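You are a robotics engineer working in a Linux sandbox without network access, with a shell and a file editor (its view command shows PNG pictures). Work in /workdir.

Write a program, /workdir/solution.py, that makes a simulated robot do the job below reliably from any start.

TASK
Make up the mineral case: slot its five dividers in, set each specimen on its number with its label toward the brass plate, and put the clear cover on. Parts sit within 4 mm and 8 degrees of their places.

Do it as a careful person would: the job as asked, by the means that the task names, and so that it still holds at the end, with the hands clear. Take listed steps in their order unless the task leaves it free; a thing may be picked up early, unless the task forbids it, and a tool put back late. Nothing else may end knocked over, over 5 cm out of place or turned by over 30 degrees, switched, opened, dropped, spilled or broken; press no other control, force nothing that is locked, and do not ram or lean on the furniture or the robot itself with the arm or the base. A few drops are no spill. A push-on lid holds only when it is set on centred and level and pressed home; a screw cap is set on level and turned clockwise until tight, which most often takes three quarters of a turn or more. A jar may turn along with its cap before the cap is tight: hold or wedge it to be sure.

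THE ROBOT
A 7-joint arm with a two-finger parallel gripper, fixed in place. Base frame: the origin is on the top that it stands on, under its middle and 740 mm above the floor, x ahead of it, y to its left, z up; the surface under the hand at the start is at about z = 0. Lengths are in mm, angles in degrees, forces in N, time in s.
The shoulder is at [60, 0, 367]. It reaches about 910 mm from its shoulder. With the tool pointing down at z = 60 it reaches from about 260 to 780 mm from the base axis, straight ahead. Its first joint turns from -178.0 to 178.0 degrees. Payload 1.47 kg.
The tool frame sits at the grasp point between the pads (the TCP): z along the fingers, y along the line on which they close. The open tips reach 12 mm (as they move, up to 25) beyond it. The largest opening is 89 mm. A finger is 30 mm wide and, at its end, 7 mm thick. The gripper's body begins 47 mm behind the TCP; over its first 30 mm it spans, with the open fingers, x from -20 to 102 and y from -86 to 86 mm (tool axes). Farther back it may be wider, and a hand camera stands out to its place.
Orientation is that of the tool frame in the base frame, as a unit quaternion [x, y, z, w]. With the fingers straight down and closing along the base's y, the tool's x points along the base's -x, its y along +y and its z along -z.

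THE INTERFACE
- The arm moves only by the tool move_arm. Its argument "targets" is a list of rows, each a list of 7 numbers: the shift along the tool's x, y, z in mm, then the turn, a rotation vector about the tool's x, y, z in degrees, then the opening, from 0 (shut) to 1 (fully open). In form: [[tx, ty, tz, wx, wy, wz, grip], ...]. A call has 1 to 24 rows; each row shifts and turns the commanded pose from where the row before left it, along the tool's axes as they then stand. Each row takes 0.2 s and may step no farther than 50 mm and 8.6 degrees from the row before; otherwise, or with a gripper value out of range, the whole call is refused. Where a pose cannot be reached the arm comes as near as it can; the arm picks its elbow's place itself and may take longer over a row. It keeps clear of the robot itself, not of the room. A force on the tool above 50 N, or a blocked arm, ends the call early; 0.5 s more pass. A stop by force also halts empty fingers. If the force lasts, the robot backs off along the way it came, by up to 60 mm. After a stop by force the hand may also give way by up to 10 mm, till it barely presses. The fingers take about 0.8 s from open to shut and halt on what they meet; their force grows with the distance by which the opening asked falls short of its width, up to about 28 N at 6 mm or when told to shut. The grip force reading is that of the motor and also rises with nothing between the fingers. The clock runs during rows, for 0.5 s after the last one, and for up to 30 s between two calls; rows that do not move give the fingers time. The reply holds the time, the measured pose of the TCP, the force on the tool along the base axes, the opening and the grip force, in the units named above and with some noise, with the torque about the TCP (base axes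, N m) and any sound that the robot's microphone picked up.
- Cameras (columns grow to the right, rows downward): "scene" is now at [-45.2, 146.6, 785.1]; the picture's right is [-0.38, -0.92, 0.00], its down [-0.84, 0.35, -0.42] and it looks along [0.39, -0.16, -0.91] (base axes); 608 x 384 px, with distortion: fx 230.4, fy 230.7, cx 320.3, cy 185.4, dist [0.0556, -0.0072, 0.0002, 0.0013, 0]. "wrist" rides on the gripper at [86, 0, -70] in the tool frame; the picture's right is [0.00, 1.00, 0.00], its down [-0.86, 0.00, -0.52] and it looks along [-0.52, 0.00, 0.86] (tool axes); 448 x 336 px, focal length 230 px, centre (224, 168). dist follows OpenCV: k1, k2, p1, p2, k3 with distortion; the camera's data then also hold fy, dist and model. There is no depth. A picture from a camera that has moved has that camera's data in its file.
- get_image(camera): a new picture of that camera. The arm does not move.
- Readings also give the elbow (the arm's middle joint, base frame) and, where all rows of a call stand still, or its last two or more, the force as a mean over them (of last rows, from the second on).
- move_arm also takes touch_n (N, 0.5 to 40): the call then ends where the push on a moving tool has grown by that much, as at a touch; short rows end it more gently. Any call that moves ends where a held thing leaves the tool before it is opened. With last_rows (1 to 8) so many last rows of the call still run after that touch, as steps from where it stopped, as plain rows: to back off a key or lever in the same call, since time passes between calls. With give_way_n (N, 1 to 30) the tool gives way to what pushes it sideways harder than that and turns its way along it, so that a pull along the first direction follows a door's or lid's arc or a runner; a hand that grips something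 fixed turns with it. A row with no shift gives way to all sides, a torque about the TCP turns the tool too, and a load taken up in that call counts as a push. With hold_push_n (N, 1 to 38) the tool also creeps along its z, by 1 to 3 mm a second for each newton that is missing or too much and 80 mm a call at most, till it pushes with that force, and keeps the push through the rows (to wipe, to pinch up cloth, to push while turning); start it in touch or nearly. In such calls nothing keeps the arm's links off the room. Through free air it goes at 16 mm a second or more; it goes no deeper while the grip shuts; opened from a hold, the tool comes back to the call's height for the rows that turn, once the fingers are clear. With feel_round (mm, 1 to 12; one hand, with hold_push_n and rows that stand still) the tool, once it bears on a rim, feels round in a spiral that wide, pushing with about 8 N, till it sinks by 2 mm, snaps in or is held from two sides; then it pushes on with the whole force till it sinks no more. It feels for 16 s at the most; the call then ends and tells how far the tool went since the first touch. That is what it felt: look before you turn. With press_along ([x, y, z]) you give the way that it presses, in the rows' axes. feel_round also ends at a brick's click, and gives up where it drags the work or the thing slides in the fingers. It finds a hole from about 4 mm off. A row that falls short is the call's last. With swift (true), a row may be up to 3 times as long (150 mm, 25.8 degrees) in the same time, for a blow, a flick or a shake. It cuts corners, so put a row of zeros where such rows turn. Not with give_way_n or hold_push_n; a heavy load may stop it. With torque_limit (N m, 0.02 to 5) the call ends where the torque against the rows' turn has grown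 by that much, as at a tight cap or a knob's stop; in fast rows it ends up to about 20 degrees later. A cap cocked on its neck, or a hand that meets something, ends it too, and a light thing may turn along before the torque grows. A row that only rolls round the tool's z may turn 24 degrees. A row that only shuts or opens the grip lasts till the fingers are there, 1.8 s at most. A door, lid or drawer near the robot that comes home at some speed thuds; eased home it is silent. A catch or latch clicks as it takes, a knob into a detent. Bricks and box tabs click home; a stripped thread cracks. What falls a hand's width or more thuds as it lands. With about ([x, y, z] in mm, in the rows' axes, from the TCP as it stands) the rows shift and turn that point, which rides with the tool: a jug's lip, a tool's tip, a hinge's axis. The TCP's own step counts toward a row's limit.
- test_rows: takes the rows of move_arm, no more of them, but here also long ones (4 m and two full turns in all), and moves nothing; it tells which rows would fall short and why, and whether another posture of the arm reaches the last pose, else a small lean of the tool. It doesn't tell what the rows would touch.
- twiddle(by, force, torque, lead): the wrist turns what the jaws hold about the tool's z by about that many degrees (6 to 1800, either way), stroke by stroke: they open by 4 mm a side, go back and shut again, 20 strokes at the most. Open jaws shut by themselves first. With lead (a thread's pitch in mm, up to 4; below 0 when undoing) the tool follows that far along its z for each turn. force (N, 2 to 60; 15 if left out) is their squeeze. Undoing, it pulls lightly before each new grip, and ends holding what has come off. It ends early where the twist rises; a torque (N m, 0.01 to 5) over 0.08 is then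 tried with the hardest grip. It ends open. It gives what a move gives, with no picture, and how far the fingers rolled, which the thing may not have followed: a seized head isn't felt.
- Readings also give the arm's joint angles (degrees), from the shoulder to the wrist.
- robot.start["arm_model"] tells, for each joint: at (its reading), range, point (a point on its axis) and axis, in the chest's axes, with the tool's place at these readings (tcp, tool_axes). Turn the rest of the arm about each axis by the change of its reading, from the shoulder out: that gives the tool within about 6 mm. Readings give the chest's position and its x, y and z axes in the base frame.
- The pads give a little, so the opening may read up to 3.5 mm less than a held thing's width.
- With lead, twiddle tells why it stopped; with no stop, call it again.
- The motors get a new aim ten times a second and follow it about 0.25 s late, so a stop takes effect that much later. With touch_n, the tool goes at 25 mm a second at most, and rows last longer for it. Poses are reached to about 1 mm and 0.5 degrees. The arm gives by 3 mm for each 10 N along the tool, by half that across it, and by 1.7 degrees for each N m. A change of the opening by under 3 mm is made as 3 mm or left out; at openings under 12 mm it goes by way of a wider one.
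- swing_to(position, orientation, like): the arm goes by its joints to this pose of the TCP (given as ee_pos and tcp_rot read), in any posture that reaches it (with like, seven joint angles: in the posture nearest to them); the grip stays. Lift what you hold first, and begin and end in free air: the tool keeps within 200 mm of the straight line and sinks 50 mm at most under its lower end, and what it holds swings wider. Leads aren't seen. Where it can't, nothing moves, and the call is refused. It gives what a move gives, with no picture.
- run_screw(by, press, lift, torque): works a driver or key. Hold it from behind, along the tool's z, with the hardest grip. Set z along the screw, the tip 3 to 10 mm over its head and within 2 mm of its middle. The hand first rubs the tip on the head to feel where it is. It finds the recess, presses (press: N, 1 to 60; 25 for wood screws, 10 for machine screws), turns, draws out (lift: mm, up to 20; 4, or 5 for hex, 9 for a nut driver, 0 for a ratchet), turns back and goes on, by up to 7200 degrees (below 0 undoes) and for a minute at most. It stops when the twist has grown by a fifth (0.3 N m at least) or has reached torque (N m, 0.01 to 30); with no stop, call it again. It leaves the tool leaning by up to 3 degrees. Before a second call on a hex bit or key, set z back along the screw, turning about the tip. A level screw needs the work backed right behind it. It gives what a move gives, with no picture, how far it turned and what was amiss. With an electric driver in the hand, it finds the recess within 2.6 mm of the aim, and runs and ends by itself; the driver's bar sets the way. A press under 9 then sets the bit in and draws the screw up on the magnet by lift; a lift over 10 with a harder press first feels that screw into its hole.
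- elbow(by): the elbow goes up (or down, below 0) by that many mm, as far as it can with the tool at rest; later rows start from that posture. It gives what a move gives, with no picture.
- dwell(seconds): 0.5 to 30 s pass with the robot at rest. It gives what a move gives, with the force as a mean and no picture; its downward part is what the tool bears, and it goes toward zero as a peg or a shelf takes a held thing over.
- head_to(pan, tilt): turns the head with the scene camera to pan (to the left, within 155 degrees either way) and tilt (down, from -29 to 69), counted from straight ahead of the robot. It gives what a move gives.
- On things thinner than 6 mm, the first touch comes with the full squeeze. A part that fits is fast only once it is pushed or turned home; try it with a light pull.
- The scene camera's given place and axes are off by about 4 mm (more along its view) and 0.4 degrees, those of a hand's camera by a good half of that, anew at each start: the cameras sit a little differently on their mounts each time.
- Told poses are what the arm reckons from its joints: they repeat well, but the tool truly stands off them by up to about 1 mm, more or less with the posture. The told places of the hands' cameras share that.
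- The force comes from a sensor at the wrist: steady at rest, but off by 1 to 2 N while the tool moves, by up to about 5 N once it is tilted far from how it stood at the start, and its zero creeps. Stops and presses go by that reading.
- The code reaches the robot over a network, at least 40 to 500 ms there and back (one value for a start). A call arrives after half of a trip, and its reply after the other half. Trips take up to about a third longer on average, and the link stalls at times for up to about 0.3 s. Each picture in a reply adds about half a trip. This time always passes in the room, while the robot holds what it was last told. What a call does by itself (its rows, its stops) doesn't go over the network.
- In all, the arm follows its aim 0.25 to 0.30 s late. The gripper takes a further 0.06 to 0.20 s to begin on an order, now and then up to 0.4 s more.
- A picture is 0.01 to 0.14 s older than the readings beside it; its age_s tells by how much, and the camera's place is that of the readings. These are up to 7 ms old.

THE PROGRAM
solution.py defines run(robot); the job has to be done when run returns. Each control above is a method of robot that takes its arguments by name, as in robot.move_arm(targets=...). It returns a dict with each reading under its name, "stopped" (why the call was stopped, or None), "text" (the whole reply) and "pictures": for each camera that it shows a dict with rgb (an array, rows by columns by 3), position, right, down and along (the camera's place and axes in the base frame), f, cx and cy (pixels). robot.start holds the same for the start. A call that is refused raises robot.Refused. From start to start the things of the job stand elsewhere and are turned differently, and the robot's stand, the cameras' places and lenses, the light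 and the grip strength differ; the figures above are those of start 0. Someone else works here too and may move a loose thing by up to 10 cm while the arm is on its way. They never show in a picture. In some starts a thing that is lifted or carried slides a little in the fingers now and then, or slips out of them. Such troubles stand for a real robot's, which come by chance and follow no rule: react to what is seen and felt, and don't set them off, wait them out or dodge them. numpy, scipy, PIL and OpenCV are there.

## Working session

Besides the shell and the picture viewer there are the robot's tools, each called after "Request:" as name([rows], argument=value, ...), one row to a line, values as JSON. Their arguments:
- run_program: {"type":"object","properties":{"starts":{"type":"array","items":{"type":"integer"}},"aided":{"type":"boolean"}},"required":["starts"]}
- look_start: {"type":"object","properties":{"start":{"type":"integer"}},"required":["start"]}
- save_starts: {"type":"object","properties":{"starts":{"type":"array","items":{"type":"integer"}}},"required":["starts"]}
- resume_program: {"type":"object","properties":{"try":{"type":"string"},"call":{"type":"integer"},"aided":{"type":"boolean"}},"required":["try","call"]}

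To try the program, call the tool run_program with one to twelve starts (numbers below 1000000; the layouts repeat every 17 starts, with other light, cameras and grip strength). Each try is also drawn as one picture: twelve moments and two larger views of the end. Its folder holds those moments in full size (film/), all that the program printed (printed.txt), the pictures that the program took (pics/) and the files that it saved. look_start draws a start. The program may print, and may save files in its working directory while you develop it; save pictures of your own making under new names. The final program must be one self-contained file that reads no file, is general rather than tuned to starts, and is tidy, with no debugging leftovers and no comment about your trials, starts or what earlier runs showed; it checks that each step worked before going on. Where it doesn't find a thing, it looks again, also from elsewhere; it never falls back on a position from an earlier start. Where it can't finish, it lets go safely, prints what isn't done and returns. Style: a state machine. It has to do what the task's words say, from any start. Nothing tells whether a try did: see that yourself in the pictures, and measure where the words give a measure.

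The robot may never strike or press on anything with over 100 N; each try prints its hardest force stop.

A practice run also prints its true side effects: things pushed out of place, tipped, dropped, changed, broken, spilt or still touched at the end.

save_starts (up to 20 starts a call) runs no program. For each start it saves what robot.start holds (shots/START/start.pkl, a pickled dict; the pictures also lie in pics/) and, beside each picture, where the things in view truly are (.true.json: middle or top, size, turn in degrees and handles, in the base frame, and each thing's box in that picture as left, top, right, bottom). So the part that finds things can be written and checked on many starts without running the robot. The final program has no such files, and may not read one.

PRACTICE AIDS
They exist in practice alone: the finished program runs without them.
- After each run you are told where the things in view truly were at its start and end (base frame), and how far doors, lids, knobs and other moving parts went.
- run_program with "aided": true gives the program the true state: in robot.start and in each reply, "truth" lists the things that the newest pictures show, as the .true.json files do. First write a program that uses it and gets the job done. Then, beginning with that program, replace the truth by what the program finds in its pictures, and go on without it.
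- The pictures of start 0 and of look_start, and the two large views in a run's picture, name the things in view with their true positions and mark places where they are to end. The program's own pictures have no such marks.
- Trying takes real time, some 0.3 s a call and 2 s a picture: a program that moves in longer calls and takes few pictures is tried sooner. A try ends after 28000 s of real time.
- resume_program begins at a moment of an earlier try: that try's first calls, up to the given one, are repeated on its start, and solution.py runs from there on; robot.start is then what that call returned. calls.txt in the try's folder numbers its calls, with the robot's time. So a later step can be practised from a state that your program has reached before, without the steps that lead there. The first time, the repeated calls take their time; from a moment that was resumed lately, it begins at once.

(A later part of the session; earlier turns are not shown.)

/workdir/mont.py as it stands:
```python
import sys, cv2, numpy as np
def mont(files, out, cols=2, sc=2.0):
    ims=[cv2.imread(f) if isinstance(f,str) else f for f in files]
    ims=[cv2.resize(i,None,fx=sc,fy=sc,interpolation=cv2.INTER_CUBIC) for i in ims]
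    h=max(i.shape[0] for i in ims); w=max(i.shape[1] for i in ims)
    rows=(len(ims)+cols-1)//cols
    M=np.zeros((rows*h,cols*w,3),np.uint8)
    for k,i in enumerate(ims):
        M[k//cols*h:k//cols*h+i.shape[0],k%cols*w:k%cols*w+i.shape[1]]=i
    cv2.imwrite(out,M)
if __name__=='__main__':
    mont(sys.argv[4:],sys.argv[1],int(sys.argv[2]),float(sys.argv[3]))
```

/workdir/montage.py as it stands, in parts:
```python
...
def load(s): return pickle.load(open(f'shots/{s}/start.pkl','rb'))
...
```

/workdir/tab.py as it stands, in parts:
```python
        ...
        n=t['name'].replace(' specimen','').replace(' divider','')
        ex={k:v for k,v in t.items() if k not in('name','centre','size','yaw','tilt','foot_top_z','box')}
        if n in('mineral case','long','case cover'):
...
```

View /workdir/view/b.png

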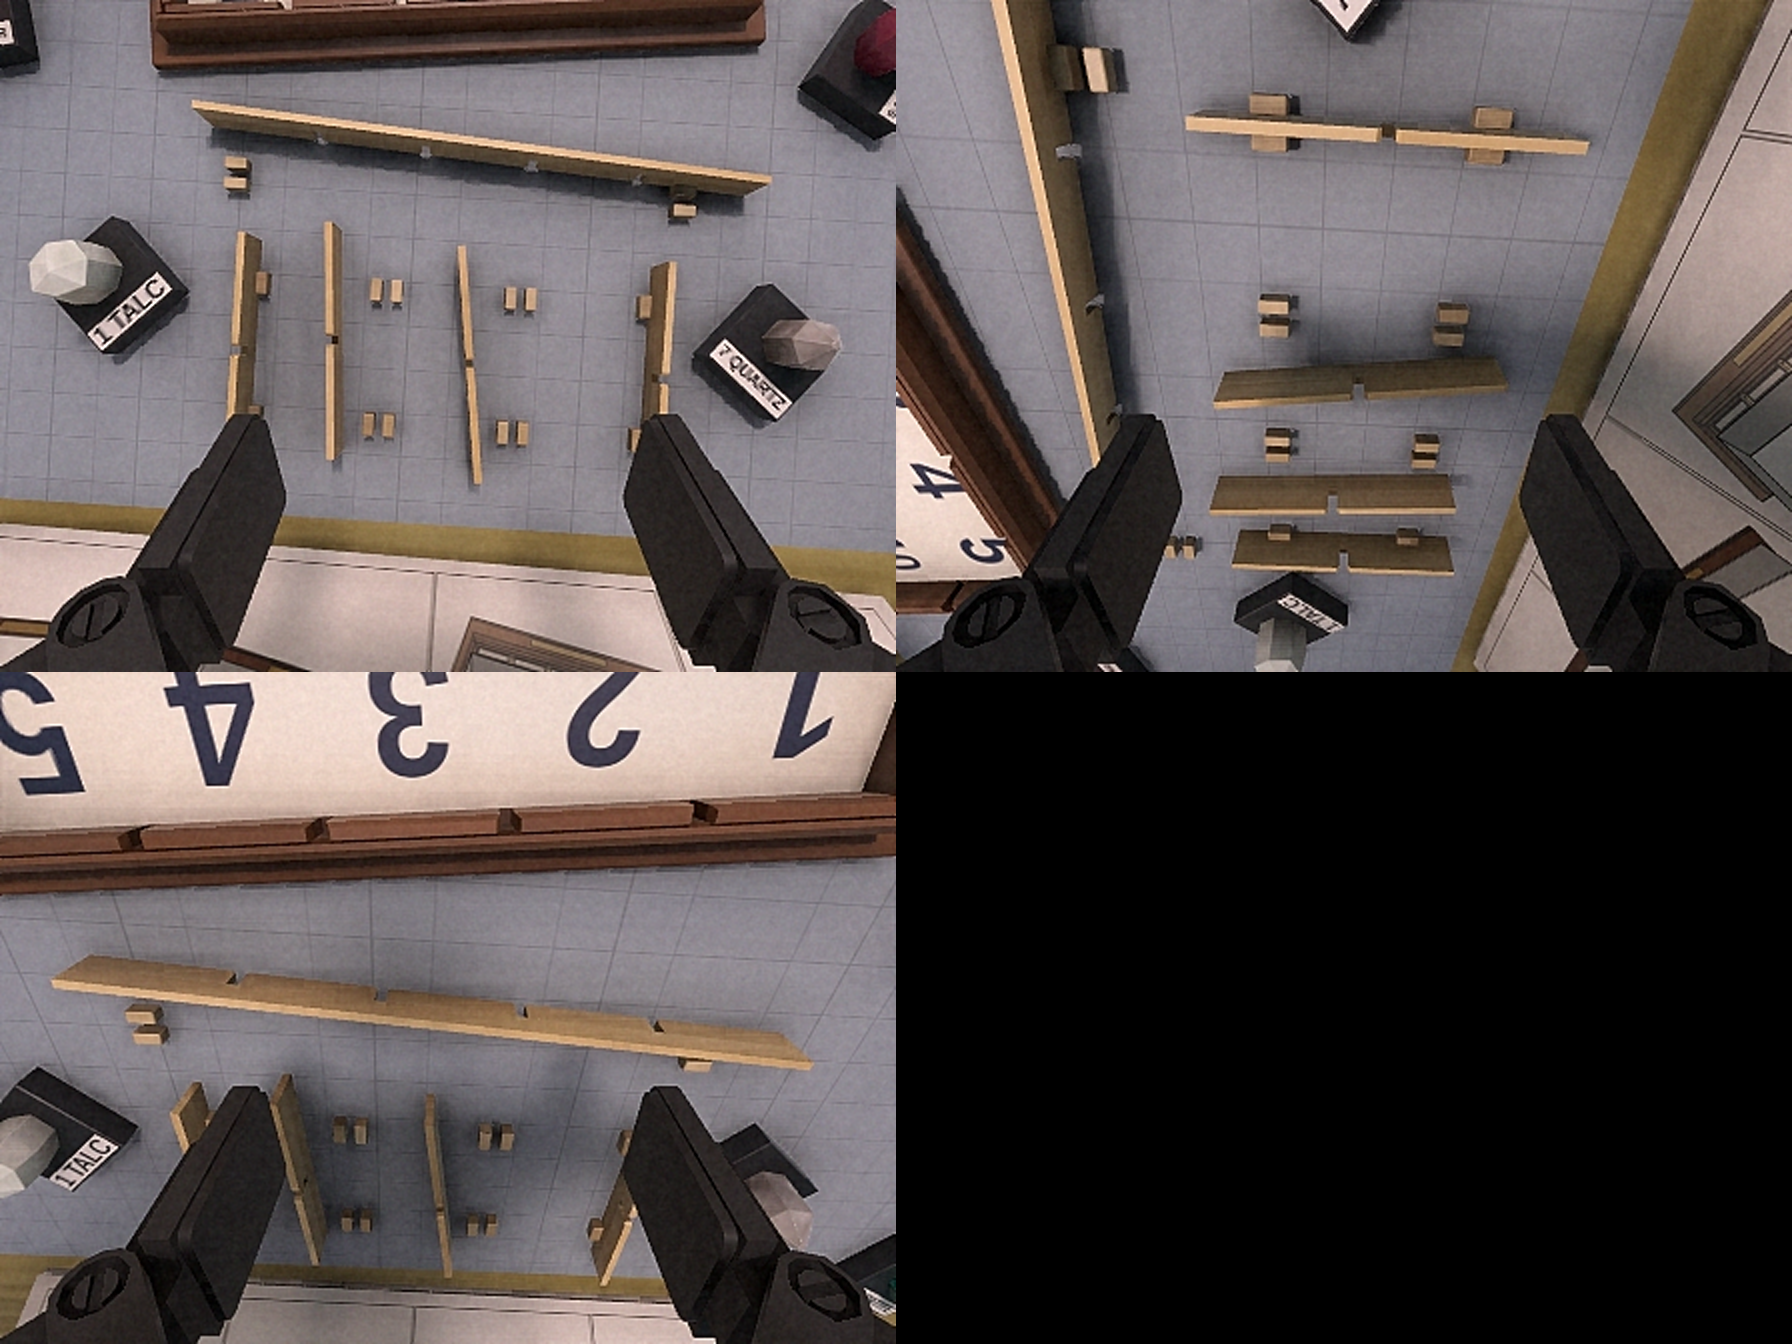

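```bash
cd /workdir/runs/004_start16/pics; python3 /workdir/mont.py /workdir/view/a.png 2 2 003_wrist.png 006_wrist.png 008_wrist.png 018_wrist.png
```

```text
(no output)
```

View /workdir/view/a.png

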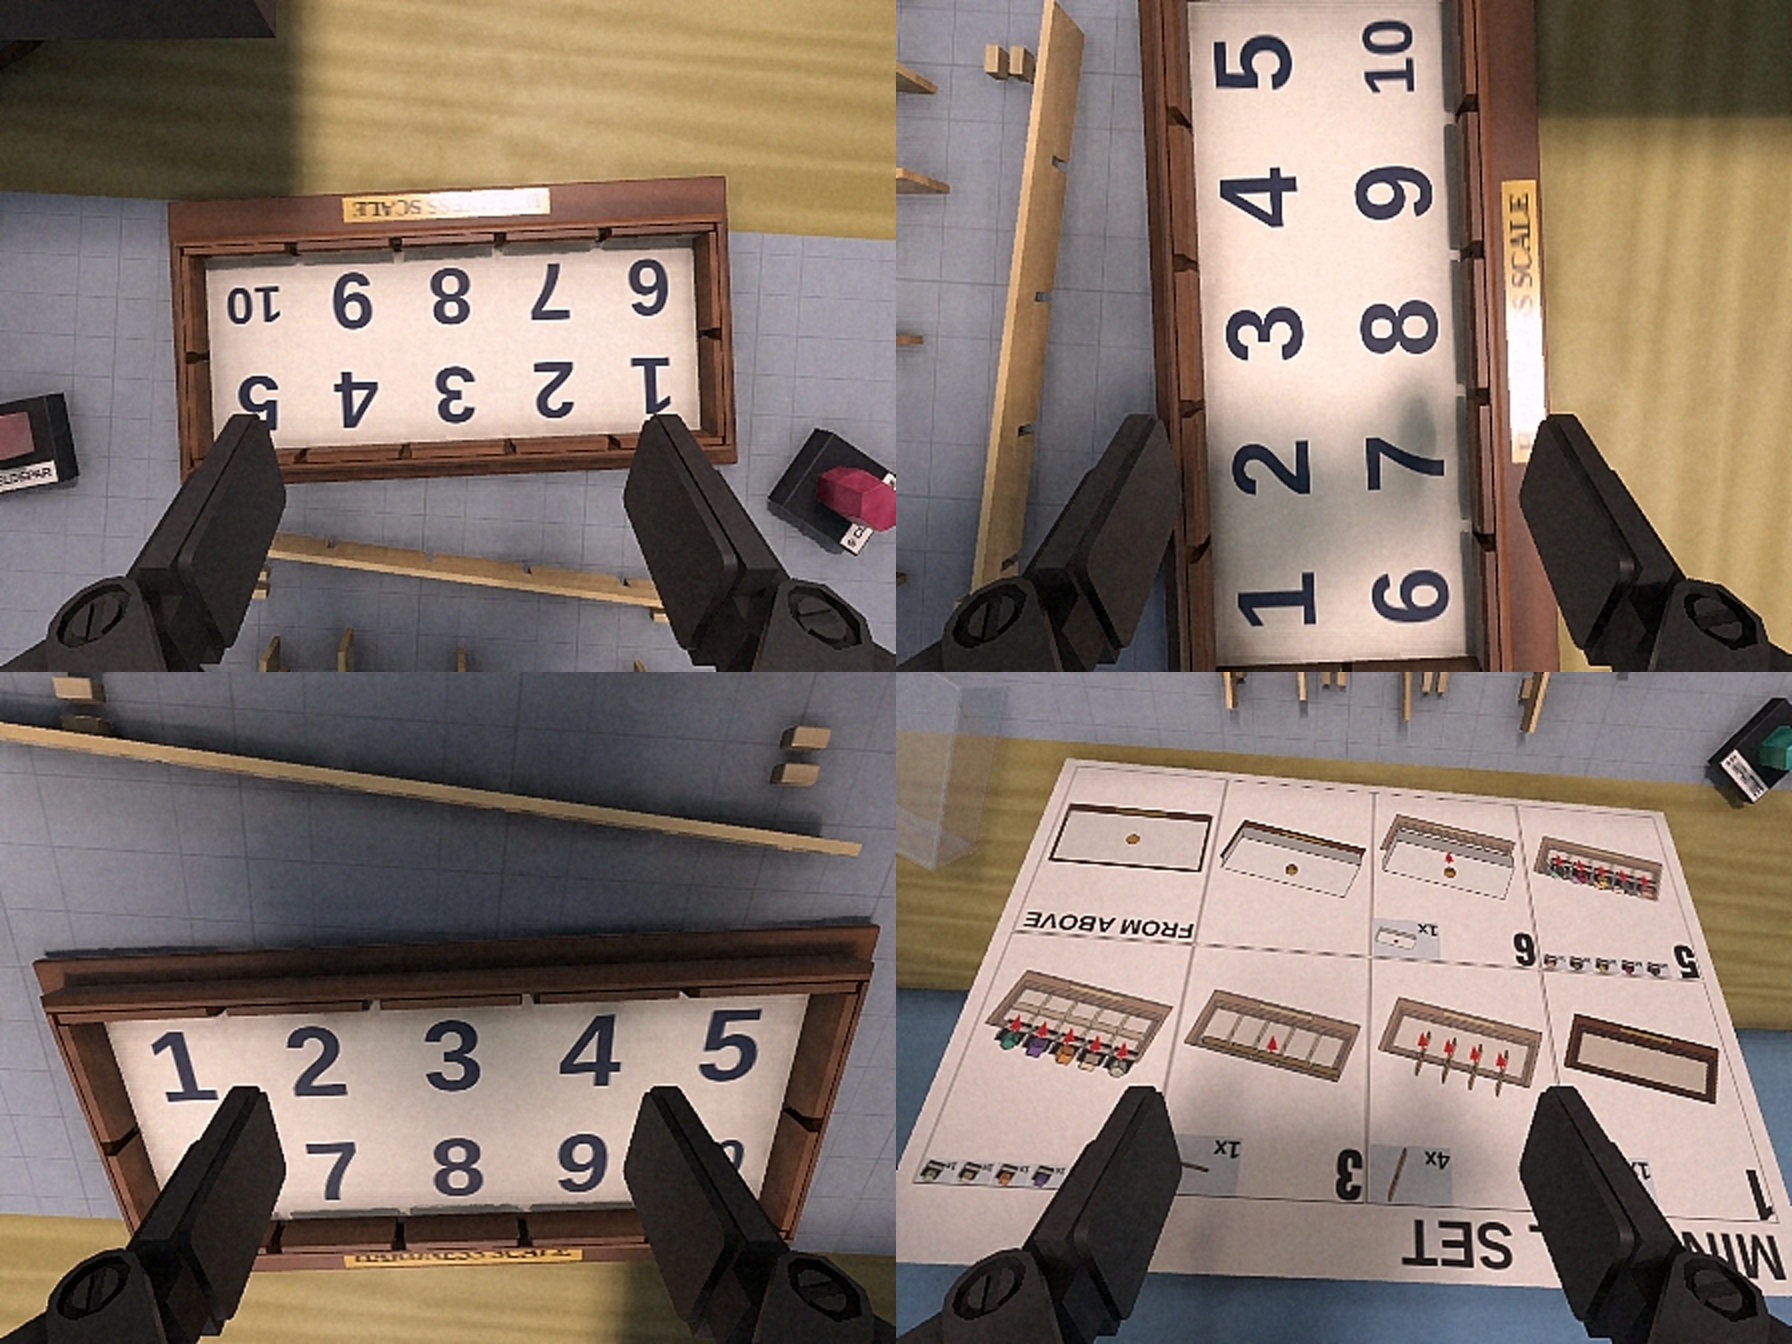

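```bash
cd /workdir; mkdir -p src; cat > kin_check.py <<'E'
import pickle, numpy as np
from scipy.spatial.transform import Rotation as Rot
np.set_printoptions(precision=3,suppress=True)
for s in (0,1,4,9,13):
    d=pickle.load(open(f'shots/{s}/start.pkl','rb')); m=d['arm_model']
    P=np.array(m['point']); A=np.array(m['axis']); q=np.radians(m['at']); tcp=np.array(m['tcp']); R=np.array(m['tool_axes']).T
    for i in range(7):
        r=Rot.from_rotvec(-q[i]*A[i]/np.linalg.norm(A[i])).as_matrix()
        P[i+1:]=(P[i+1:]-P[i])@r.T+P[i]; A[i+1:]=A[i+1:]@r.T; tcp=r@(tcp-P[i])+P[i]; R=r@R
    print(s,m['range'] if s==0 else '');print(np.hstack([P,A]) if s<2 else '',tcp,R.ravel(), np.array(m['tcp'])+[0,0,367]-d['ee_pos'])
E
python3 kin_check.py
cat > solution.py <<'E'
import numpy as np, time, os, pickle
from scipy.spatial.transform import Rotation as Rot
def down(yaw, tilt=0):
    return Rot.from_euler('z',yaw,degrees=True)*Rot.from_quat([0,1,0,0])*Rot.from_euler('y',tilt,degrees=True)
def run(robot):
    f=open('log.txt','w')
    r=robot.swing_to(position=[330,0,200], orientation=down(0).as_quat().tolist(), like=[0,0,0,130,0,50,-170])
    print(r['text'],file=f)
    r=robot.swing_to(position=[330,0,200], orientation=down(180).as_quat().tolist(), like=[0,0,0,130,0,50,0])
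    print(r['text'],file=f)
    R0=Rot.from_quat(r['tcp_rot']); p0=np.array(r['ee_pos'])
    def test(p,R):
        rows=[list(R0.inv().apply([0,0,0]))+list(np.degrees((R0.inv()*R).as_rotvec()))+[0.4], list(R.inv().apply([p[0]-p0[0],p[1]-p0[1],-60]))+[0,0,0,0.4], list(R.inv().apply([0,0,p[2]-p0[2]+60]))+[0,0,0,0.4]]
        t=time.time()
        o=robot.test_rows(targets=[[float(v) for v in row] for row in rows])
        return o['text']+' %.2f'%(time.time()-t)
    for yaw,tilt in ((180,0),(90,0),(10,0),(180,20),(180,40),(180,-20)):
        for x in (280,250,220,200,180,160):
            print(yaw,tilt,x,test([x,0,30],down(yaw,tilt)),file=f)
    f.close()
E
```

```text
0 [[-175.0, 175.0], [-116.0, 118.0], [-175.0, 175.0], [-3.0, 181.0], [-175.0, 175.0], [-95.0, 178.0], [-175.0, 175.0]]
[[ 60.      0.      0.      0.      0.      1.   ]
 [ 60.      0.      0.     -0.      1.      0.   ]
 [ 60.067   0.007 293.053   0.      0.      1.   ]
 [112.516  -0.028 293.038  -0.      1.      0.   ]
 [ 35.032  -0.015 635.573   0.     -0.      1.   ]
 [ 35.032  -0.015 635.573   0.      1.      0.   ]
 [-40.962   0.005 732.569   0.     -0.      1.   ]] [-40.896   0.047 882.369] [-1. -0.  0.  0. -1. -0.  0. -0.  1.] [-0.3  0.  -0.1]
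1 
[[ 60.      0.      0.      0.      0.      1.   ]
 [ 60.      0.      0.      0.      1.      0.   ]
 [ 60.027   0.03  293.019  -0.     -0.      1.   ]
 [112.457  -0.015 293.023  -0.      1.     -0.   ]
 [ 34.908   0.039 635.53   -0.      0.      1.   ]
 [ 34.908   0.039 635.53   -0.      1.     -0.   ]
 [-41.101   0.006 732.602   0.      0.      1.   ]] [-41.049   0.071 882.403] [-1.  0.  0. -0. -1.  0.  0.  0.  1.] [0.2 0.2 0. ]
4 
 [-40.953   0.067 882.382] [-1. -0. -0.  0. -1. -0. -0. -0.  1.] [0.  0.2 0. ]
9 
 [-41.086   0.041 882.376] [-1.  0. -0. -0. -1.  0. -0.  0.  1.] [-0.1 -0.1  0.2]
13 
 [-41.115  -0.058 882.302] [-1. -0. -0.  0. -1. -0. -0. -0.  1.] [0.3 0.2 0. ]
```

Request:
run_program(starts=[0])

```text
start 0: the program ran to its end; ended at 10 s after 38 calls; force stops 0; side effects: none; picture: runs/005_start0/film.png
truly, at the start (base frame, mm): mineral case middle [224.0, 26.0, 9.0], turned -93.0 degrees; short divider middle [413.0, 94.0, 9.0], turned 0.0 degrees; short divider middle [408.0, 66.0, 9.0], turned -2.0 degrees; short divider middle [414.0, -2.0, 9.0], turned -8.0 degrees; short divider middle [406.0, -115.0, 9.0], turned -3.0 degrees; long divider middle [335.0, 4.0, 9.0], turned -90.0 degrees; gypsum specimen middle [320.0, 374.0, 18.0], turned 73.0 degrees; fluorite specimen middle [81.0, 297.0, 17.0], turned -156.0 degrees; apatite specimen middle [360.0, 178.0, 18.0], turned 149.0 degrees; feldspar specimen middle [385.0, -179.0, 18.0], turned 42.0 degrees; quartz specimen middle [168.0, 440.0, 19.0], turned -51.0 degrees; topaz specimen middle [296.0, 300.0, 19.0], turned -89.0 degrees; corundum specimen middle [403.0, 405.0, 18.0], turned 73.0 degrees; diamond specimen middle [493.0, 291.0, 17.0],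 turned -119.0 degrees; case cover middle [371.0, -326.0, 33.0], turned -2.0 degrees
truly, at the end (base frame, mm): mineral case middle [224.0, 26.0, 9.0], turned -93.0 degrees; short divider middle [413.0, 94.0, 9.0], turned 0.0 degrees; short divider middle [408.0, 66.0, 9.0], turned -2.0 degrees; short divider middle [414.0, -2.0, 9.0], turned -8.0 degrees; short divider middle [406.0, -115.0, 9.0], turned -3.0 degrees; long divider middle [335.0, 4.0, 9.0], turned -90.0 degrees; talc specimen middle [119.0, -201.0, 18.0], turned 156.0 degrees; gypsum specimen middle [320.0, 374.0, 18.0], turned 73.0 degrees; fluorite specimen middle [81.0, 297.0, 17.0], turned -156.0 degrees; apatite specimen middle [360.0, 178.0, 18.0], turned 149.0 degrees; feldspar specimen middle [385.0, -179.0, 18.0], turned 42.0 degrees; quartz specimen middle [168.0, 440.0, 19.0], turned -51.0 degrees; topaz specimen middle [296.0, 300.0, 19.0], turned -89.0 degrees; corundum specimen middle [403.0, 405.0, 18.0], turned 73.0 degrees; diamond specimen middle [493.0, 291.0, 17.0], turned -119.0 degrees; case cover middle [371.0, -326.0, 33.0], turned -2.0 degrees
```

```bash
cd /workdir; cat runs/005_start0/log.txt
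```

```text
t: 1.7
ee_pos: [329.5, -0.2, 199.8]
tcp_rot: [-0.001, 1.0, 0.0, 0.0]
wrist_force: [-0.4, 0.0, -0.1]
wrist_torque: [0.01, -0.03, 0.01]
finger_gap: 88.8
grasp_force: 0.0
joint angles: [27.7, -32.0, -31.6, 165.6, -23.2, 44.8, -163.1]
elbow: [-30.9, -79.0, 639.0]
chest position: [0.0, -0.1, 367.0]
chest axes: [[1.0, -0.0001, 0.0], [0.0001, 1.0, 0.0], [0.0, 0.0, 1.0]]
head pan, tilt: [-22.4, 64.9]
t: 5.4
ee_pos: [330.3, 0.0, 200.1]
tcp_rot: [1.0, -0.001, 0.0, 0.0]
wrist_force: [-0.1, 0.2, 0.2]
wrist_torque: [-0.03, -0.02, 0.0]
finger_gap: 88.8
grasp_force: 0.1
joint angles: [-29.9, -32.5, 33.9, 165.3, 24.9, 45.4, -18.3]
elbow: [-30.0, 85.9, 637.2]
chest position: [0.0, -0.1, 367.0]
chest axes: [[1.0, 0.0, 0.0], [0.0, 1.0, 0.0], [0.0, 0.0, 1.0]]
head pan, tilt: [-22.4, 64.9]
180 0 280 every row is in reach 0.39
180 0 250 every row is in reach 0.14
180 0 220 would fall short: row 2, 3 (row 2: the arm would meet the robot's body; short by 25.0 mm and 0.0 degrees; another posture of the arm reaches the last pose) 0.15
180 0 200 would fall short: row 2, 3 (row 2: the arm would meet the robot's body; short by 40.0 mm and 0.0 degrees; no clear posture reaches the last pose from here; it does with the tool turned by [15.0, 0.0, 0.0] degrees about the base axes) 0.14
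180 0 180 would fall short: row 2, 3 (row 2: joint 2, 4 at its end (1 is at the shoulder); short by 50.0 mm and 0.0 degrees; no clear posture reaches the last pose from here; it does with the tool turned by [0.0, 15.0, 0.0] degrees about the base axes) 0.14
180 0 160 would fall short: row 2, 3 (row 2: joint 4 at its end (1 is at the shoulder); short by 73.0 mm and 0.0 degrees; no clear posture reaches the last pose from here; it does with the tool turned by [0.0, 30.0, 0.0] degrees about the base axes) 0.15
90 0 280 every row is in reach 0.23
90 0 250 would fall short: row 2 (row 2: the arm would meet the robot's body; short by 4.0 mm and 0.0 degrees; another posture of the arm reaches the last pose) 0.47
90 0 220 would fall short: row 2, 3 (row 2: the arm would meet the robot's body; short by 25.0 mm and 0.0 degrees; no clear posture reaches the last pose from here; it does with the tool turned by [-11.0, 11.0, 0.0] degrees about the base axes) 0.24
90 0 200 would fall short: row 2, 3 (row 2: the arm would meet the robot's body; short by 40.0 mm and 0.0 degrees; no clear posture reaches the last pose from here; it does with the tool turned by [-21.0, 21.0, 0.0] degrees about the base axes) 0.24
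90 0 180 would fall short: row 2, 3 (row 2: joint 4 at its end (1 is at the shoulder); short by 56.0 mm and 0.0 degrees; no clear posture reaches the last pose from here) 0.25
90 0 160 would fall short: row 2, 3 (row 2: joint 4 at its end (1 is at the shoulder); short by 73.0 mm and 0.0 degrees; no clear posture reaches the last pose from here) 0.24
10 0 280 every row is in reach 0.32
10 0 250 would fall short: row 2, 3 (row 2: the arm would meet the robot's body; short by 22.0 mm and 0.0 degrees; no clear posture reaches the last pose from here; it does with the tool turned by [-12.0, 9.0, 0.0] degrees about the base axes) 0.33
10 0 220 would fall short: row 2, 3 (row 2: the arm would meet the robot's body; short by 48.0 mm and 0.0 degrees; no clear posture reaches the last pose from here; it does with the tool turned by [-25.0, 17.0, 0.0] degrees about the base axes) 0.34
10 0 200 would fall short: row 2, 3 (row 2: the arm would meet the robot's body; short by 66.0 mm and 0.0 degrees; no clear posture reaches the last pose from here; it does with the tool turned by [-5.0, 30.0, 0.0] degrees about the base axes) 0.32
10 0 180 would fall short: row 2, 3 (row 2: the arm would meet the robot's body; short by 85.0 mm and 0.0 degrees; no clear posture reaches the last pose from here) 0.32
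10 0 160 would fall short: row 2, 3 (row 2: the arm would meet the robot's body; short by 102.0 mm and 0.0 degrees; no clear posture reaches the last pose from here) 0.54
180 20 280 would fall short: row 2, 3 (row 2: the arm would meet the robot's body; short by 59.0 mm and 0.0 degrees; no clear posture reaches the last pose from here; it does with the tool turned by [14.0, 0.0, 5.0] degrees about the base axes) 0.14
180 20 250 would fall short: row 2, 3 (row 2: the arm would meet the robot's body; short by 86.0 mm and 0.0 degrees; another posture of the arm reaches the last pose) 0.14
180 20 220 would fall short: row 2, 3 (row 2: the arm would meet the robot's body; short by 113.0 mm and 0.0 degrees; no clear posture reaches the last pose from here; it does with the tool turned by [-10.0, 11.0, -4.0] degrees about the base axes) 0.14
180 20 200 would fall short: row 2, 3 (row 2: joint 4 at its end (1 is at the shoulder); short by 122.0 mm and 0.0 degrees; no clear posture reaches the last pose from here; it does with the tool turned by [-20.0, 21.0, -7.0] degrees about the base axes) 0.15
180 20 180 would fall short: row 2, 3 (row 2: the arm would meet the robot's body; short by 149.0 mm and 0.0 degrees; no clear posture reaches the last pose from here) 0.15
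180 20 160 would fall short: row 2, 3 (row 2: joint 4 at its end (1 is at the shoulder); short by 169.0 mm and 0.0 degrees; no clear posture reaches the last pose from here) 0.15
180 40 280 would fall short: row 1, 2, 3 (row 1: joint 4 at its end (1 is at the shoulder); short by 0.0 mm and 16.0 degrees; no clear posture reaches the last pose from here; it does with the tool turned by [0.0, 15.0, 0.0] degrees about the base axes) 0.13
180 40 250 would fall short: row 1, 2, 3 (row 1: joint 4 at its end (1 is at the shoulder); short by 0.0 mm and 16.0 degrees; no clear posture reaches the last pose from here; it does with the tool turned by [-16.0, 21.0, -14.0] degrees about the base axes) 0.15
180 40 220 would fall short: row 1, 2, 3 (row 1: joint 4 at its end (1 is at the shoulder); short by 0.0 mm and 16.0 degrees; no clear posture reaches the last pose from here) 0.14
180 40 200 would fall short: row 1, 2, 3 (row 1: joint 4 at its end (1 is at the shoulder); short by 0.0 mm and 16.0 degrees; no clear posture reaches the last pose from here) 0.15
180 40 180 would fall short: row 1, 2, 3 (row 1: joint 4 at its end (1 is at the shoulder); short by 0.0 mm and 16.0 degrees; no clear posture reaches the last pose from here) 0.16
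180 40 160 would fall short: row 1, 2, 3 (row 1: joint 4 at its end (1 is at the shoulder); short by 0.0 mm and 16.0 degrees; no clear posture reaches the last pose from here) 0.15
180 -20 280 every row is in reach 0.09
180 -20 250 every row is in reach 0.09
180 -20 220 every row is in reach 0.11
180 -20 200 every row is in reach 0.19
180 -20 180 every row is in reach 0.19
180 -20 160 would fall short: row 3 (row 3: the arm would meet the robot's body; short by 43.0 mm and 0.0 degrees; no clear posture reaches the last pose from here; it does with the tool turned by [-10.0, 11.0, 4.0] degrees about the base axes) 0.20
```

```bash
cd /workdir; cat > src/kin.py <<'E'
import numpy as np
from scipy.spatial.transform import Rotation

def rot(axis, angle):
    """Rotation matrices about a coordinate axis (0, 1, 2); angle in degrees, of any shape."""
    a = np.radians(np.asarray(angle, float))
    i, j = (axis + 1) % 3, (axis + 2) % 3
    m = np.zeros(a.shape + (3, 3))
    m[..., axis, axis] = 1
    m[..., i, i] = m[..., j, j] = np.cos(a)
    m[..., j, i] = np.sin(a)
    m[..., i, j] = -np.sin(a)
    return m

def pose(R=np.eye(3), p=(0, 0, 0)):
    T = np.eye(4); T[:3, :3] = R; T[:3, 3] = p
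    return T

def tool_down(yaw, lean=0.0):
    return rot(2, yaw) @ np.diag([-1.0, 1, -1]) @ rot(1, lean)

SHOULDER = np.array([60.0, 0, 367])
JOINT_AXES = (2, 1, 2, 1, 2, 1, 2)
LINKS = np.array([[0, 0, 0], [0, 0, 293], [52.5, 0, 0], [-77.5, 0, 342.5], [0, 0, 0], [-76, 0, 97], [0, 0, 149.8]])
LIMITS = np.array([[-175, 175], [-116, 118], [-175, 175], [-3, 181], [-175, 175], [-95, 178], [-175, 175]], float)
FLIP = np.diag([-1.0, -1, 1])

def forward(q):
    q = np.atleast_2d(q)
    R = np.tile(np.eye(3), (len(q), 1, 1)); p = np.tile(SHOULDER, (len(q), 1))
    Rs, ps = [], []
    for k in range(7):
        R = R @ rot(JOINT_AXES[k], q[:, k])
        Rs.append(R); ps.append(p)
        p = p + R @ LINKS[k]
    Rs.append(R @ FLIP); ps.append(p)
    return np.stack(Rs, 1), np.stack(ps, 1)

def wrap(a): return (np.asarray(a) + 180) % 360 - 180

def postures(T, step=3.0):
    q7 = np.arange(-171, 171.1, step)
    R6 = T[:3, :3] @ FLIP @ rot(2, -q7)
    sw = T[:3, 3] - R6 @ (LINKS[5] + LINKS[6]) - SHOULDER
    upper, fore = LINKS[1] + LINKS[2], LINKS[3]
    c = ((sw ** 2).sum(1) - upper @ upper - fore @ fore) / (2 * np.linalg.norm(upper) * np.linalg.norm(fore))
    q4 = np.degrees(np.arccos(np.clip(c, -1, 1)) + np.arctan2(upper[0], upper[2]) - np.arctan2(fore[0], fore[2]))
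    sw4 = rot(1, -q4) @ upper + fore
    sw6 = np.einsum('nji,nj->ni', R6, sw)
    s5 = -sw6[:, 1] / sw4[:, 0]
    ok = (np.abs(c) < 1) & (np.abs(s5) < 1)
    q7, R6, q4, sw4, sw6, s5 = (v[ok] for v in (q7, R6, q4, sw4, sw6, s5))
    found = []
    for q5 in (np.degrees(np.arcsin(s5)), wrap(180 - np.degrees(np.arcsin(s5)))):
        q6 = wrap(np.degrees(np.arctan2(sw4[:, 0] * np.cos(np.radians(q5)), sw4[:, 2]) - np.arctan2(sw6[:, 0], sw6[:, 2])))
        R3 = R6 @ rot(1, -q6) @ rot(2, -q5) @ rot(1, -q4)
        q1 = np.degrees(np.arctan2(R3[:, 1, 2], R3[:, 0, 2]))
        q2 = np.degrees(np.arccos(np.clip(R3[:, 2, 2], -1, 1)))
        q3 = np.degrees(np.arctan2(R3[:, 2, 1], -R3[:, 2, 0]))
        found.append(np.stack([q1, q2, q3, q4, q5, q6, q7], 1))
        found.append(np.stack([wrap(q1 + 180), -q2, wrap(q3 + 180), q4, q5, q6, q7], 1))
    q = np.concatenate(found)
    return q[((q > LIMITS[:, 0]) & (q < LIMITS[:, 1])).all(1)]
E
cat > src/dev.py <<'E'
import numpy as np, pickle
from kin import *
CAM=np.array([86,0,-70.])
def cam_pose(pos,yaw,lean):
    R=tool_down(yaw,lean); return pose(R,np.array(pos)-R@CAM)
def best(T,ref=None):
    q=postures(T,1.0)
    if not len(q): return None
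    c=np.abs(q[:,2])+np.abs(q[:,4])*0.5+5*np.maximum(0,np.abs(q[:,6])-160)
    return q[np.argmin(c)]
def swing(robot,T,q):
    return robot.swing_to(position=T[:3,3].tolist(),orientation=Rotation.from_matrix(T[:3,:3]).as_quat().tolist(),like=[float(v) for v in q])
E
cat > solution.py <<'E'
import sys; sys.path.insert(0,'/workdir/src')
from dev import *
def run(robot):
    f=open('log.txt','w'); np.set_printoptions(precision=1,suppress=True)
    r=robot.move_arm(targets=[[0,0,-50,0,0,0,1]]*2)
    pics=[]
    for az in (-120,-80,-40,0,40,80,120):
        a=np.radians(az)
        T=cam_pose([60+330*np.cos(a),330*np.sin(a),520],az+180,41)
        q=best(T)
        try: r=swing(robot,T,q)
        except robot.Refused as e:
            print(az,e,file=f); continue
        print(az,q,np.array(r['joint angles']),r['t'],r['stopped'],file=f)
        g=robot.get_image(camera='wrist')
        pics.append((r,g['pictures']['wrist'],g.get('truth')))
    pickle.dump(pics,open('pics.pkl','wb'))
    f.close()
E
cd src; python3 -c "
from dev import *
np.set_printoptions(precision=1,suppress=True)
T=cam_pose([390,0,520],180,41); q=best(T); print(q,T,forward(q)[1][0])"
```

```text
[  0.  -70.2   0.  167.8   0.   41.4   0. ] [[  0.8  -0.    0.7 371. ]
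 [ -0.   -1.   -0.    0. ]
 [  0.7   0.   -0.8 410.7]
 [  0.    0.    0.    1. ]] [[  60.     0.   367. ]
 [  60.     0.   367. ]
 [-215.7    0.   466.1]
 [-198.     0.   515.5]
 [ 151.7    0.   547.2]
 [ 151.7    0.   547.2]
 [ 272.7    0.   523.8]
 [ 371.     0.   410.7]]
```

Request:
run_program(starts=[0,5,9])

```text
start 0: the program ran to its end; ended at 15 s after 12 calls; force stops 0; side effects: none; picture: runs/006_start0/film.png
truly, at the start (base frame, mm): mineral case middle [224.0, 26.0, 9.0], turned -93.0 degrees; short divider middle [413.0, 94.0, 9.0], turned 0.0 degrees; short divider middle [408.0, 66.0, 9.0], turned -2.0 degrees; short divider middle [414.0, -2.0, 9.0], turned -8.0 degrees; short divider middle [406.0, -115.0, 9.0], turned -3.0 degrees; long divider middle [335.0, 4.0, 9.0], turned -90.0 degrees; gypsum specimen middle [320.0, 374.0, 18.0], turned 73.0 degrees; fluorite specimen middle [81.0, 297.0, 17.0], turned -156.0 degrees; apatite specimen middle [360.0, 178.0, 18.0], turned 149.0 degrees; feldspar specimen middle [385.0, -179.0, 18.0], turned 42.0 degrees; quartz specimen middle [168.0, 440.0, 19.0], turned -51.0 degrees; topaz specimen middle [296.0, 300.0, 19.0], turned -89.0 degrees; corundum specimen middle [403.0, 405.0, 18.0], turned 73.0 degrees; diamond specimen middle [493.0, 291.0, 17.0], turned -119.0 degrees; case cover middle [371.0, -326.0, 33.0], turned -2.0 degrees
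truly, at the end (base frame, mm): mineral case middle [224.0, 26.0, 9.0], turned -93.0 degrees; talc specimen middle [119.0, -201.0, 18.0], turned 156.0 degrees; gypsum specimen middle [320.0, 374.0, 18.0], turned 73.0 degrees; fluorite specimen middle [81.0, 297.0, 17.0], turned -156.0 degrees; feldspar specimen middle [385.0, -179.0, 18.0], turned 42.0 degrees; quartz specimen middle [168.0, 440.0, 19.0], turned -51.0 degrees; topaz specimen middle [296.0, 300.0, 19.0], turned -89.0 degrees; corundum specimen middle [403.0, 405.0, 18.0], turned 73.0 degrees; diamond specimen middle [493.0, 291.0, 17.0], turned -119.0 degrees; case cover middle [371.0, -326.0, 33.0], turned -2.0 degrees

start 5: the program ran to its end; ended at 13 s after 12 calls; force stops 0; side effects: none; picture: runs/006_start5/film.png
truly, at the start (base frame, mm): mineral case middle [321.0, -166.0, 8.0], turned -45.0 degrees; short divider middle [433.0, 33.0, 8.0], turned 31.0 degrees; short divider middle [464.0, -18.0, 8.0], turned 31.0 degrees; short divider middle [495.0, -69.0, 8.0], turned 31.0 degrees; short divider middle [527.0, -120.0, 8.0], turned 31.0 degrees; long divider middle [413.0, -84.0, 8.0], turned -59.0 degrees; talc specimen middle [496.0, -501.0, 17.0], turned 147.0 degrees; gypsum specimen middle [214.0, 24.0, 17.0], turned 83.0 degrees; calcite specimen middle [575.0, -191.0, 16.0], turned -18.0 degrees; fluorite specimen middle [381.0, 258.0, 16.0], turned 44.0 degrees; apatite specimen middle [400.0, 65.0, 17.0], turned 128.0 degrees; feldspar specimen middle [377.0, -502.0, 17.0], turned 96.0 degrees; quartz specimen middle [363.0, 156.0, 18.0], turned -60.0 degrees; topaz specimen middle [157.0, -40.0, 18.0], turned -154.0 degrees; corundum specimen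 middle [297.0, 56.0, 17.0], turned -136.0 degrees; diamond specimen middle [183.0, 107.0, 16.0], turned 80.0 degrees
truly, at the end (base frame, mm): mineral case middle [321.0, -166.0, 8.0], turned -45.0 degrees; short divider middle [433.0, 33.0, 8.0], turned 31.0 degrees; short divider middle [464.0, -18.0, 8.0], turned 31.0 degrees; short divider middle [495.0, -69.0, 8.0], turned 31.0 degrees; short divider middle [527.0, -120.0, 8.0], turned 31.0 degrees; long divider middle [413.0, -84.0, 8.0], turned -59.0 degrees; talc specimen middle [496.0, -501.0, 17.0], turned 147.0 degrees; gypsum specimen middle [214.0, 24.0, 17.0], turned 83.0 degrees; calcite specimen middle [575.0, -191.0, 16.0], turned -18.0 degrees; fluorite specimen middle [381.0, 258.0, 16.0], turned 44.0 degrees; apatite specimen middle [400.0, 65.0, 17.0], turned 128.0 degrees; feldspar specimen middle [377.0, -502.0, 17.0], turned 96.0 degrees; quartz specimen middle [363.0, 156.0, 18.0], turned -60.0 degrees; topaz specimen middle [157.0, -40.0, 18.0], turned -154.0 degrees; corundum specimen middle [297.0, 56.0, 17.0], turned -136.0 degrees; diamond specimen middle [183.0, 107.0, 16.0], turned 80.0 degrees

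start 9: the program ran to its end; ended at 15 s after 12 calls; force stops 0; side effects: none; picture: runs/006_start9/film.png
truly, at the start (base frame, mm): mineral case middle [370.0, -215.0, 6.0], turned 167.0 degrees; short divider middle [460.0, -452.0, 5.0], turned -116.0 degrees; short divider middle [411.0, -426.0, 5.0], turned -83.0 degrees; short divider middle [342.0, -443.0, 5.0], turned -107.0 degrees; short divider middle [296.0, -413.0, 5.0], turned -105.0 degrees; long divider middle [362.0, -347.0, 5.0], turned 172.0 degrees; talc specimen middle [170.0, -189.0, 15.0], turned -151.0 degrees; gypsum specimen middle [643.0, -457.0, 15.0], turned -70.0 degrees; calcite specimen middle [0.0, -179.0, 13.0], turned -6.0 degrees; fluorite specimen middle [706.0, -181.0, 13.0], turned -6.0 degrees; apatite specimen middle [771.0, -321.0, 15.0], turned 175.0 degrees; feldspar specimen middle [83.0, -222.0, 15.0], turned -115.0 degrees; quartz specimen middle [618.0, -574.0, 16.0], turned -78.0 degrees; topaz specimen middle [611.0, -267.0, 15.0], turned 177.0 degrees; corundum specimen middle [573.0, -177.0, 14.0], turned -84.0 degrees; diamond specimen middle [610.0, -379.0, 13.0], turned -162.0 degrees
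truly, at the end (base frame, mm): mineral case middle [370.0, -215.0, 6.0], turned 167.0 degrees; short divider middle [460.0, -452.0, 5.0], turned -116.0 degrees; short divider middle [411.0, -426.0, 5.0], turned -83.0 degrees; short divider middle [342.0, -443.0, 5.0], turned -107.0 degrees; short divider middle [296.0, -413.0, 5.0], turned -105.0 degrees; long divider middle [362.0, -347.0, 5.0], turned 172.0 degrees; talc specimen middle [170.0, -189.0, 15.0], turned -151.0 degrees; gypsum specimen middle [643.0, -457.0, 15.0], turned -70.0 degrees; calcite specimen middle [0.0, -179.0, 13.0], turned -6.0 degrees; fluorite specimen middle [706.0, -181.0, 13.0], turned -6.0 degrees; apatite specimen middle [771.0, -321.0, 15.0], turned 175.0 degrees; feldspar specimen middle [83.0, -222.0, 15.0], turned -115.0 degrees; quartz specimen middle [618.0, -574.0, 16.0], turned -78.0 degrees; topaz specimen middle [611.0, -267.0, 15.0], turned 177.0 degrees; corundum specimen middle [573.0, -177.0, 14.0], turned -84.0 degrees; diamond specimen middle [610.0, -379.0, 13.0], turned -162.0 degrees
```

```bash
cd /workdir; cat runs/*_start9/log.txt; ls runs
```

```text
-120 [-120.   -70.2    0.   167.8    0.    41.4    0. ] [-118.6  -70.3   -1.6  167.8   -2.1   41.5    1.3] 6.2 None
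-80 it found no way there; nothing moved
-40 it found no way there; nothing moved
0 [  0.  -70.2   0.  167.8   0.   41.4   0. ] [-11.8 -49.8  10.4 153.6 -16.6  57.6  -0.3] 11.2 the arm was blocked (upper arm on something outside); the commanded pose is now the measured one
40 [ 40.  -70.2   0.  167.8  -0.   41.4   0. ] [ -6.3 -51.9   9.8 155.1 -14.   55.5  -0.5] 12.9 the arm was blocked; the commanded pose is now the measured one
80 [ 80.  -70.2   0.  167.8  -0.   41.4   0. ] [ -6.  -51.8   9.9 155.4 -13.6  55.3  -0.5] 14.5 the arm was blocked (upper arm on something outside); the commanded pose is now the measured one
120 it found no way there; nothing moved
002_start1
003_start16
004_start16
005_start0
006_start0
006_start5
006_start9
```

```bash
cd /workdir; cat runs/006_start0/log.txt runs/006_start5/log.txt | cut -c1-200; python3 -c "
import cv2; print(cv2.imread('runs/006_start9/film.png').shape)"; ls runs/006_start9/film
```

```text
-120 [-120.   -70.2    0.   167.8    0.    41.4    0. ] [-118.7  -70.1   -1.   167.7   -2.2   41.5    1.9] 6.6 None
-80 it found no way there; nothing moved
-40 it found no way there; nothing moved
0 [  0.  -70.2   0.  167.8   0.   41.4   0. ] [  0.2 -70.4  -0.3 168.   -0.1  41.1  -0.2] 10.6 None
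40 [ 40.  -70.2   0.  167.8  -0.   41.4   0. ] [ 39.5 -70.3   0.7 167.8   0.9  41.5  -0.3] 12.5 None
80 [ 80.  -70.2   0.  167.8  -0.   41.4   0. ] [ 79.3 -70.3   0.8 167.8   1.2  41.5  -1. ] 14.3 None
120 it found no way there; nothing moved
-120 [-120.   -70.2    0.   167.8    0.    41.4    0. ] [-119.   -70.2   -1.1  167.7   -1.6   41.5    1. ] 6.0 None
-80 it found no way there; nothing moved
-40 it found no way there; nothing moved
0 [  0.  -70.2   0.  167.8   0.   41.4   0. ] [  0.1 -70.    0.  167.6   0.   41.6  -0.1] 9.6 None
40 [ 40.  -70.2   0.  167.8  -0.   41.4   0. ] [ 39.6 -70.2   0.5 167.8   0.7  41.6  -0.6] 11.2 None
80 [ 80.  -70.2   0.  167.8  -0.   41.4   0. ] [ 79.3 -70.1   0.9 167.7   1.   41.4  -0.4] 12.9 None
120 it found no way there; nothing moved
(1000, 1280, 3)
00_0s.png
01_0s.png
02_6s.png
03_6s.png
04_6s.png
05_6s.png
06_11s.png
07_11s.png
08_11s.png
09_11s.png
10_15s.png
11_15s.png
```

View /workdir/runs/006_start9/film.png

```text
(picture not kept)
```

```bash
cd /workdir; cat >> src/dev.py <<'E'
import cv2
def project(pic,P):
    d=np.asarray(P,float)-pic['position']
    x=d@pic['right']; y=d@pic['down']; z=d@pic['along']
    z=np.maximum(z,1e-3); x=x/z; y=y/z
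    if 'dist' in pic:
        k1,k2,p1,p2,k3=pic['dist']; r2=np.minimum(x*x+y*y,4); g=1+k1*r2+k2*r2**2+k3*r2**3
        x,y=x*g+2*p1*x*y+p2*(r2+2*x*x), y*g+p1*(r2+2*y*y)+2*p2*x*y
    return np.stack([pic['cx']+pic['f']*x, pic['cy']+pic.get('fy',pic['f'])*y],-1)
def ortho(pic,z,c,yaw,w,h,mm):
    u=(np.arange(int(w/mm))-w/mm/2+.5)*mm; v=-(np.arange(int(h/mm))-h/mm/2+.5)*mm
    U,V=np.meshgrid(u,v); a=np.radians(yaw)
    P=np.stack([c[0]+U*np.cos(a)-V*np.sin(a),c[1]+U*np.sin(a)+V*np.cos(a),np.full_like(U,z)],-1)
    uv=project(pic,P).astype(np.float32)
    return cv2.remap(pic['rgb'],uv[...,0]-.5,uv[...,1]-.5,cv2.INTER_CUBIC)
E
cat > t1.py <<'E'
import sys; sys.path.insert(0,'src')
from dev import *
from mont import mont
ims=[]
for s,yaw in ((1,-90),(2,-90),(4,180),(5,-59),(7,-135),(9,170),(10,-133),(11,-81),(12,-85),(13,-55),(14,-120),(15,-130)):
    d=pickle.load(open(f'shots/{s}/start.pkl','rb'))
    import json
    c=[t for t in json.load(open(f'shots/{s}/pics/000_scene.true.json'))['things'] if t['name']=='long divider'][0]
    im=ortho(d['pictures']['scene'],c['foot_top_z'][0],c['centre'],yaw,1900,1300,3).copy()
    a=np.radians(yaw)
    def px(p):
        d=np.array(p[:2])-c['centre'][:2]; return int(316+(d[0]*np.cos(a)+d[1]*np.sin(a))/3), int(216-(-d[0]*np.sin(a)+d[1]*np.cos(a))/3)
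    cv2.arrowedLine(im,px((0,0)),px((150,0)),(255,0,0),2)
    for k in range(-9,10): cv2.line(im,px((0,0)) and (316+int(k*100/3),0),(316+int(k*100/3),6),(255,255,255),1); cv2.line(im,(0,216+int(k*100/3)),(6,216+int(k*100/3)),(255,255,255),1)
    cv2.putText(im,str(s),(10,30),0,1,(255,0,0),2)
    ims.append(im[...,::-1])
mont(ims,'view/a.png',3,1)
E
python3 t1.py
```

```text
(no output)
```

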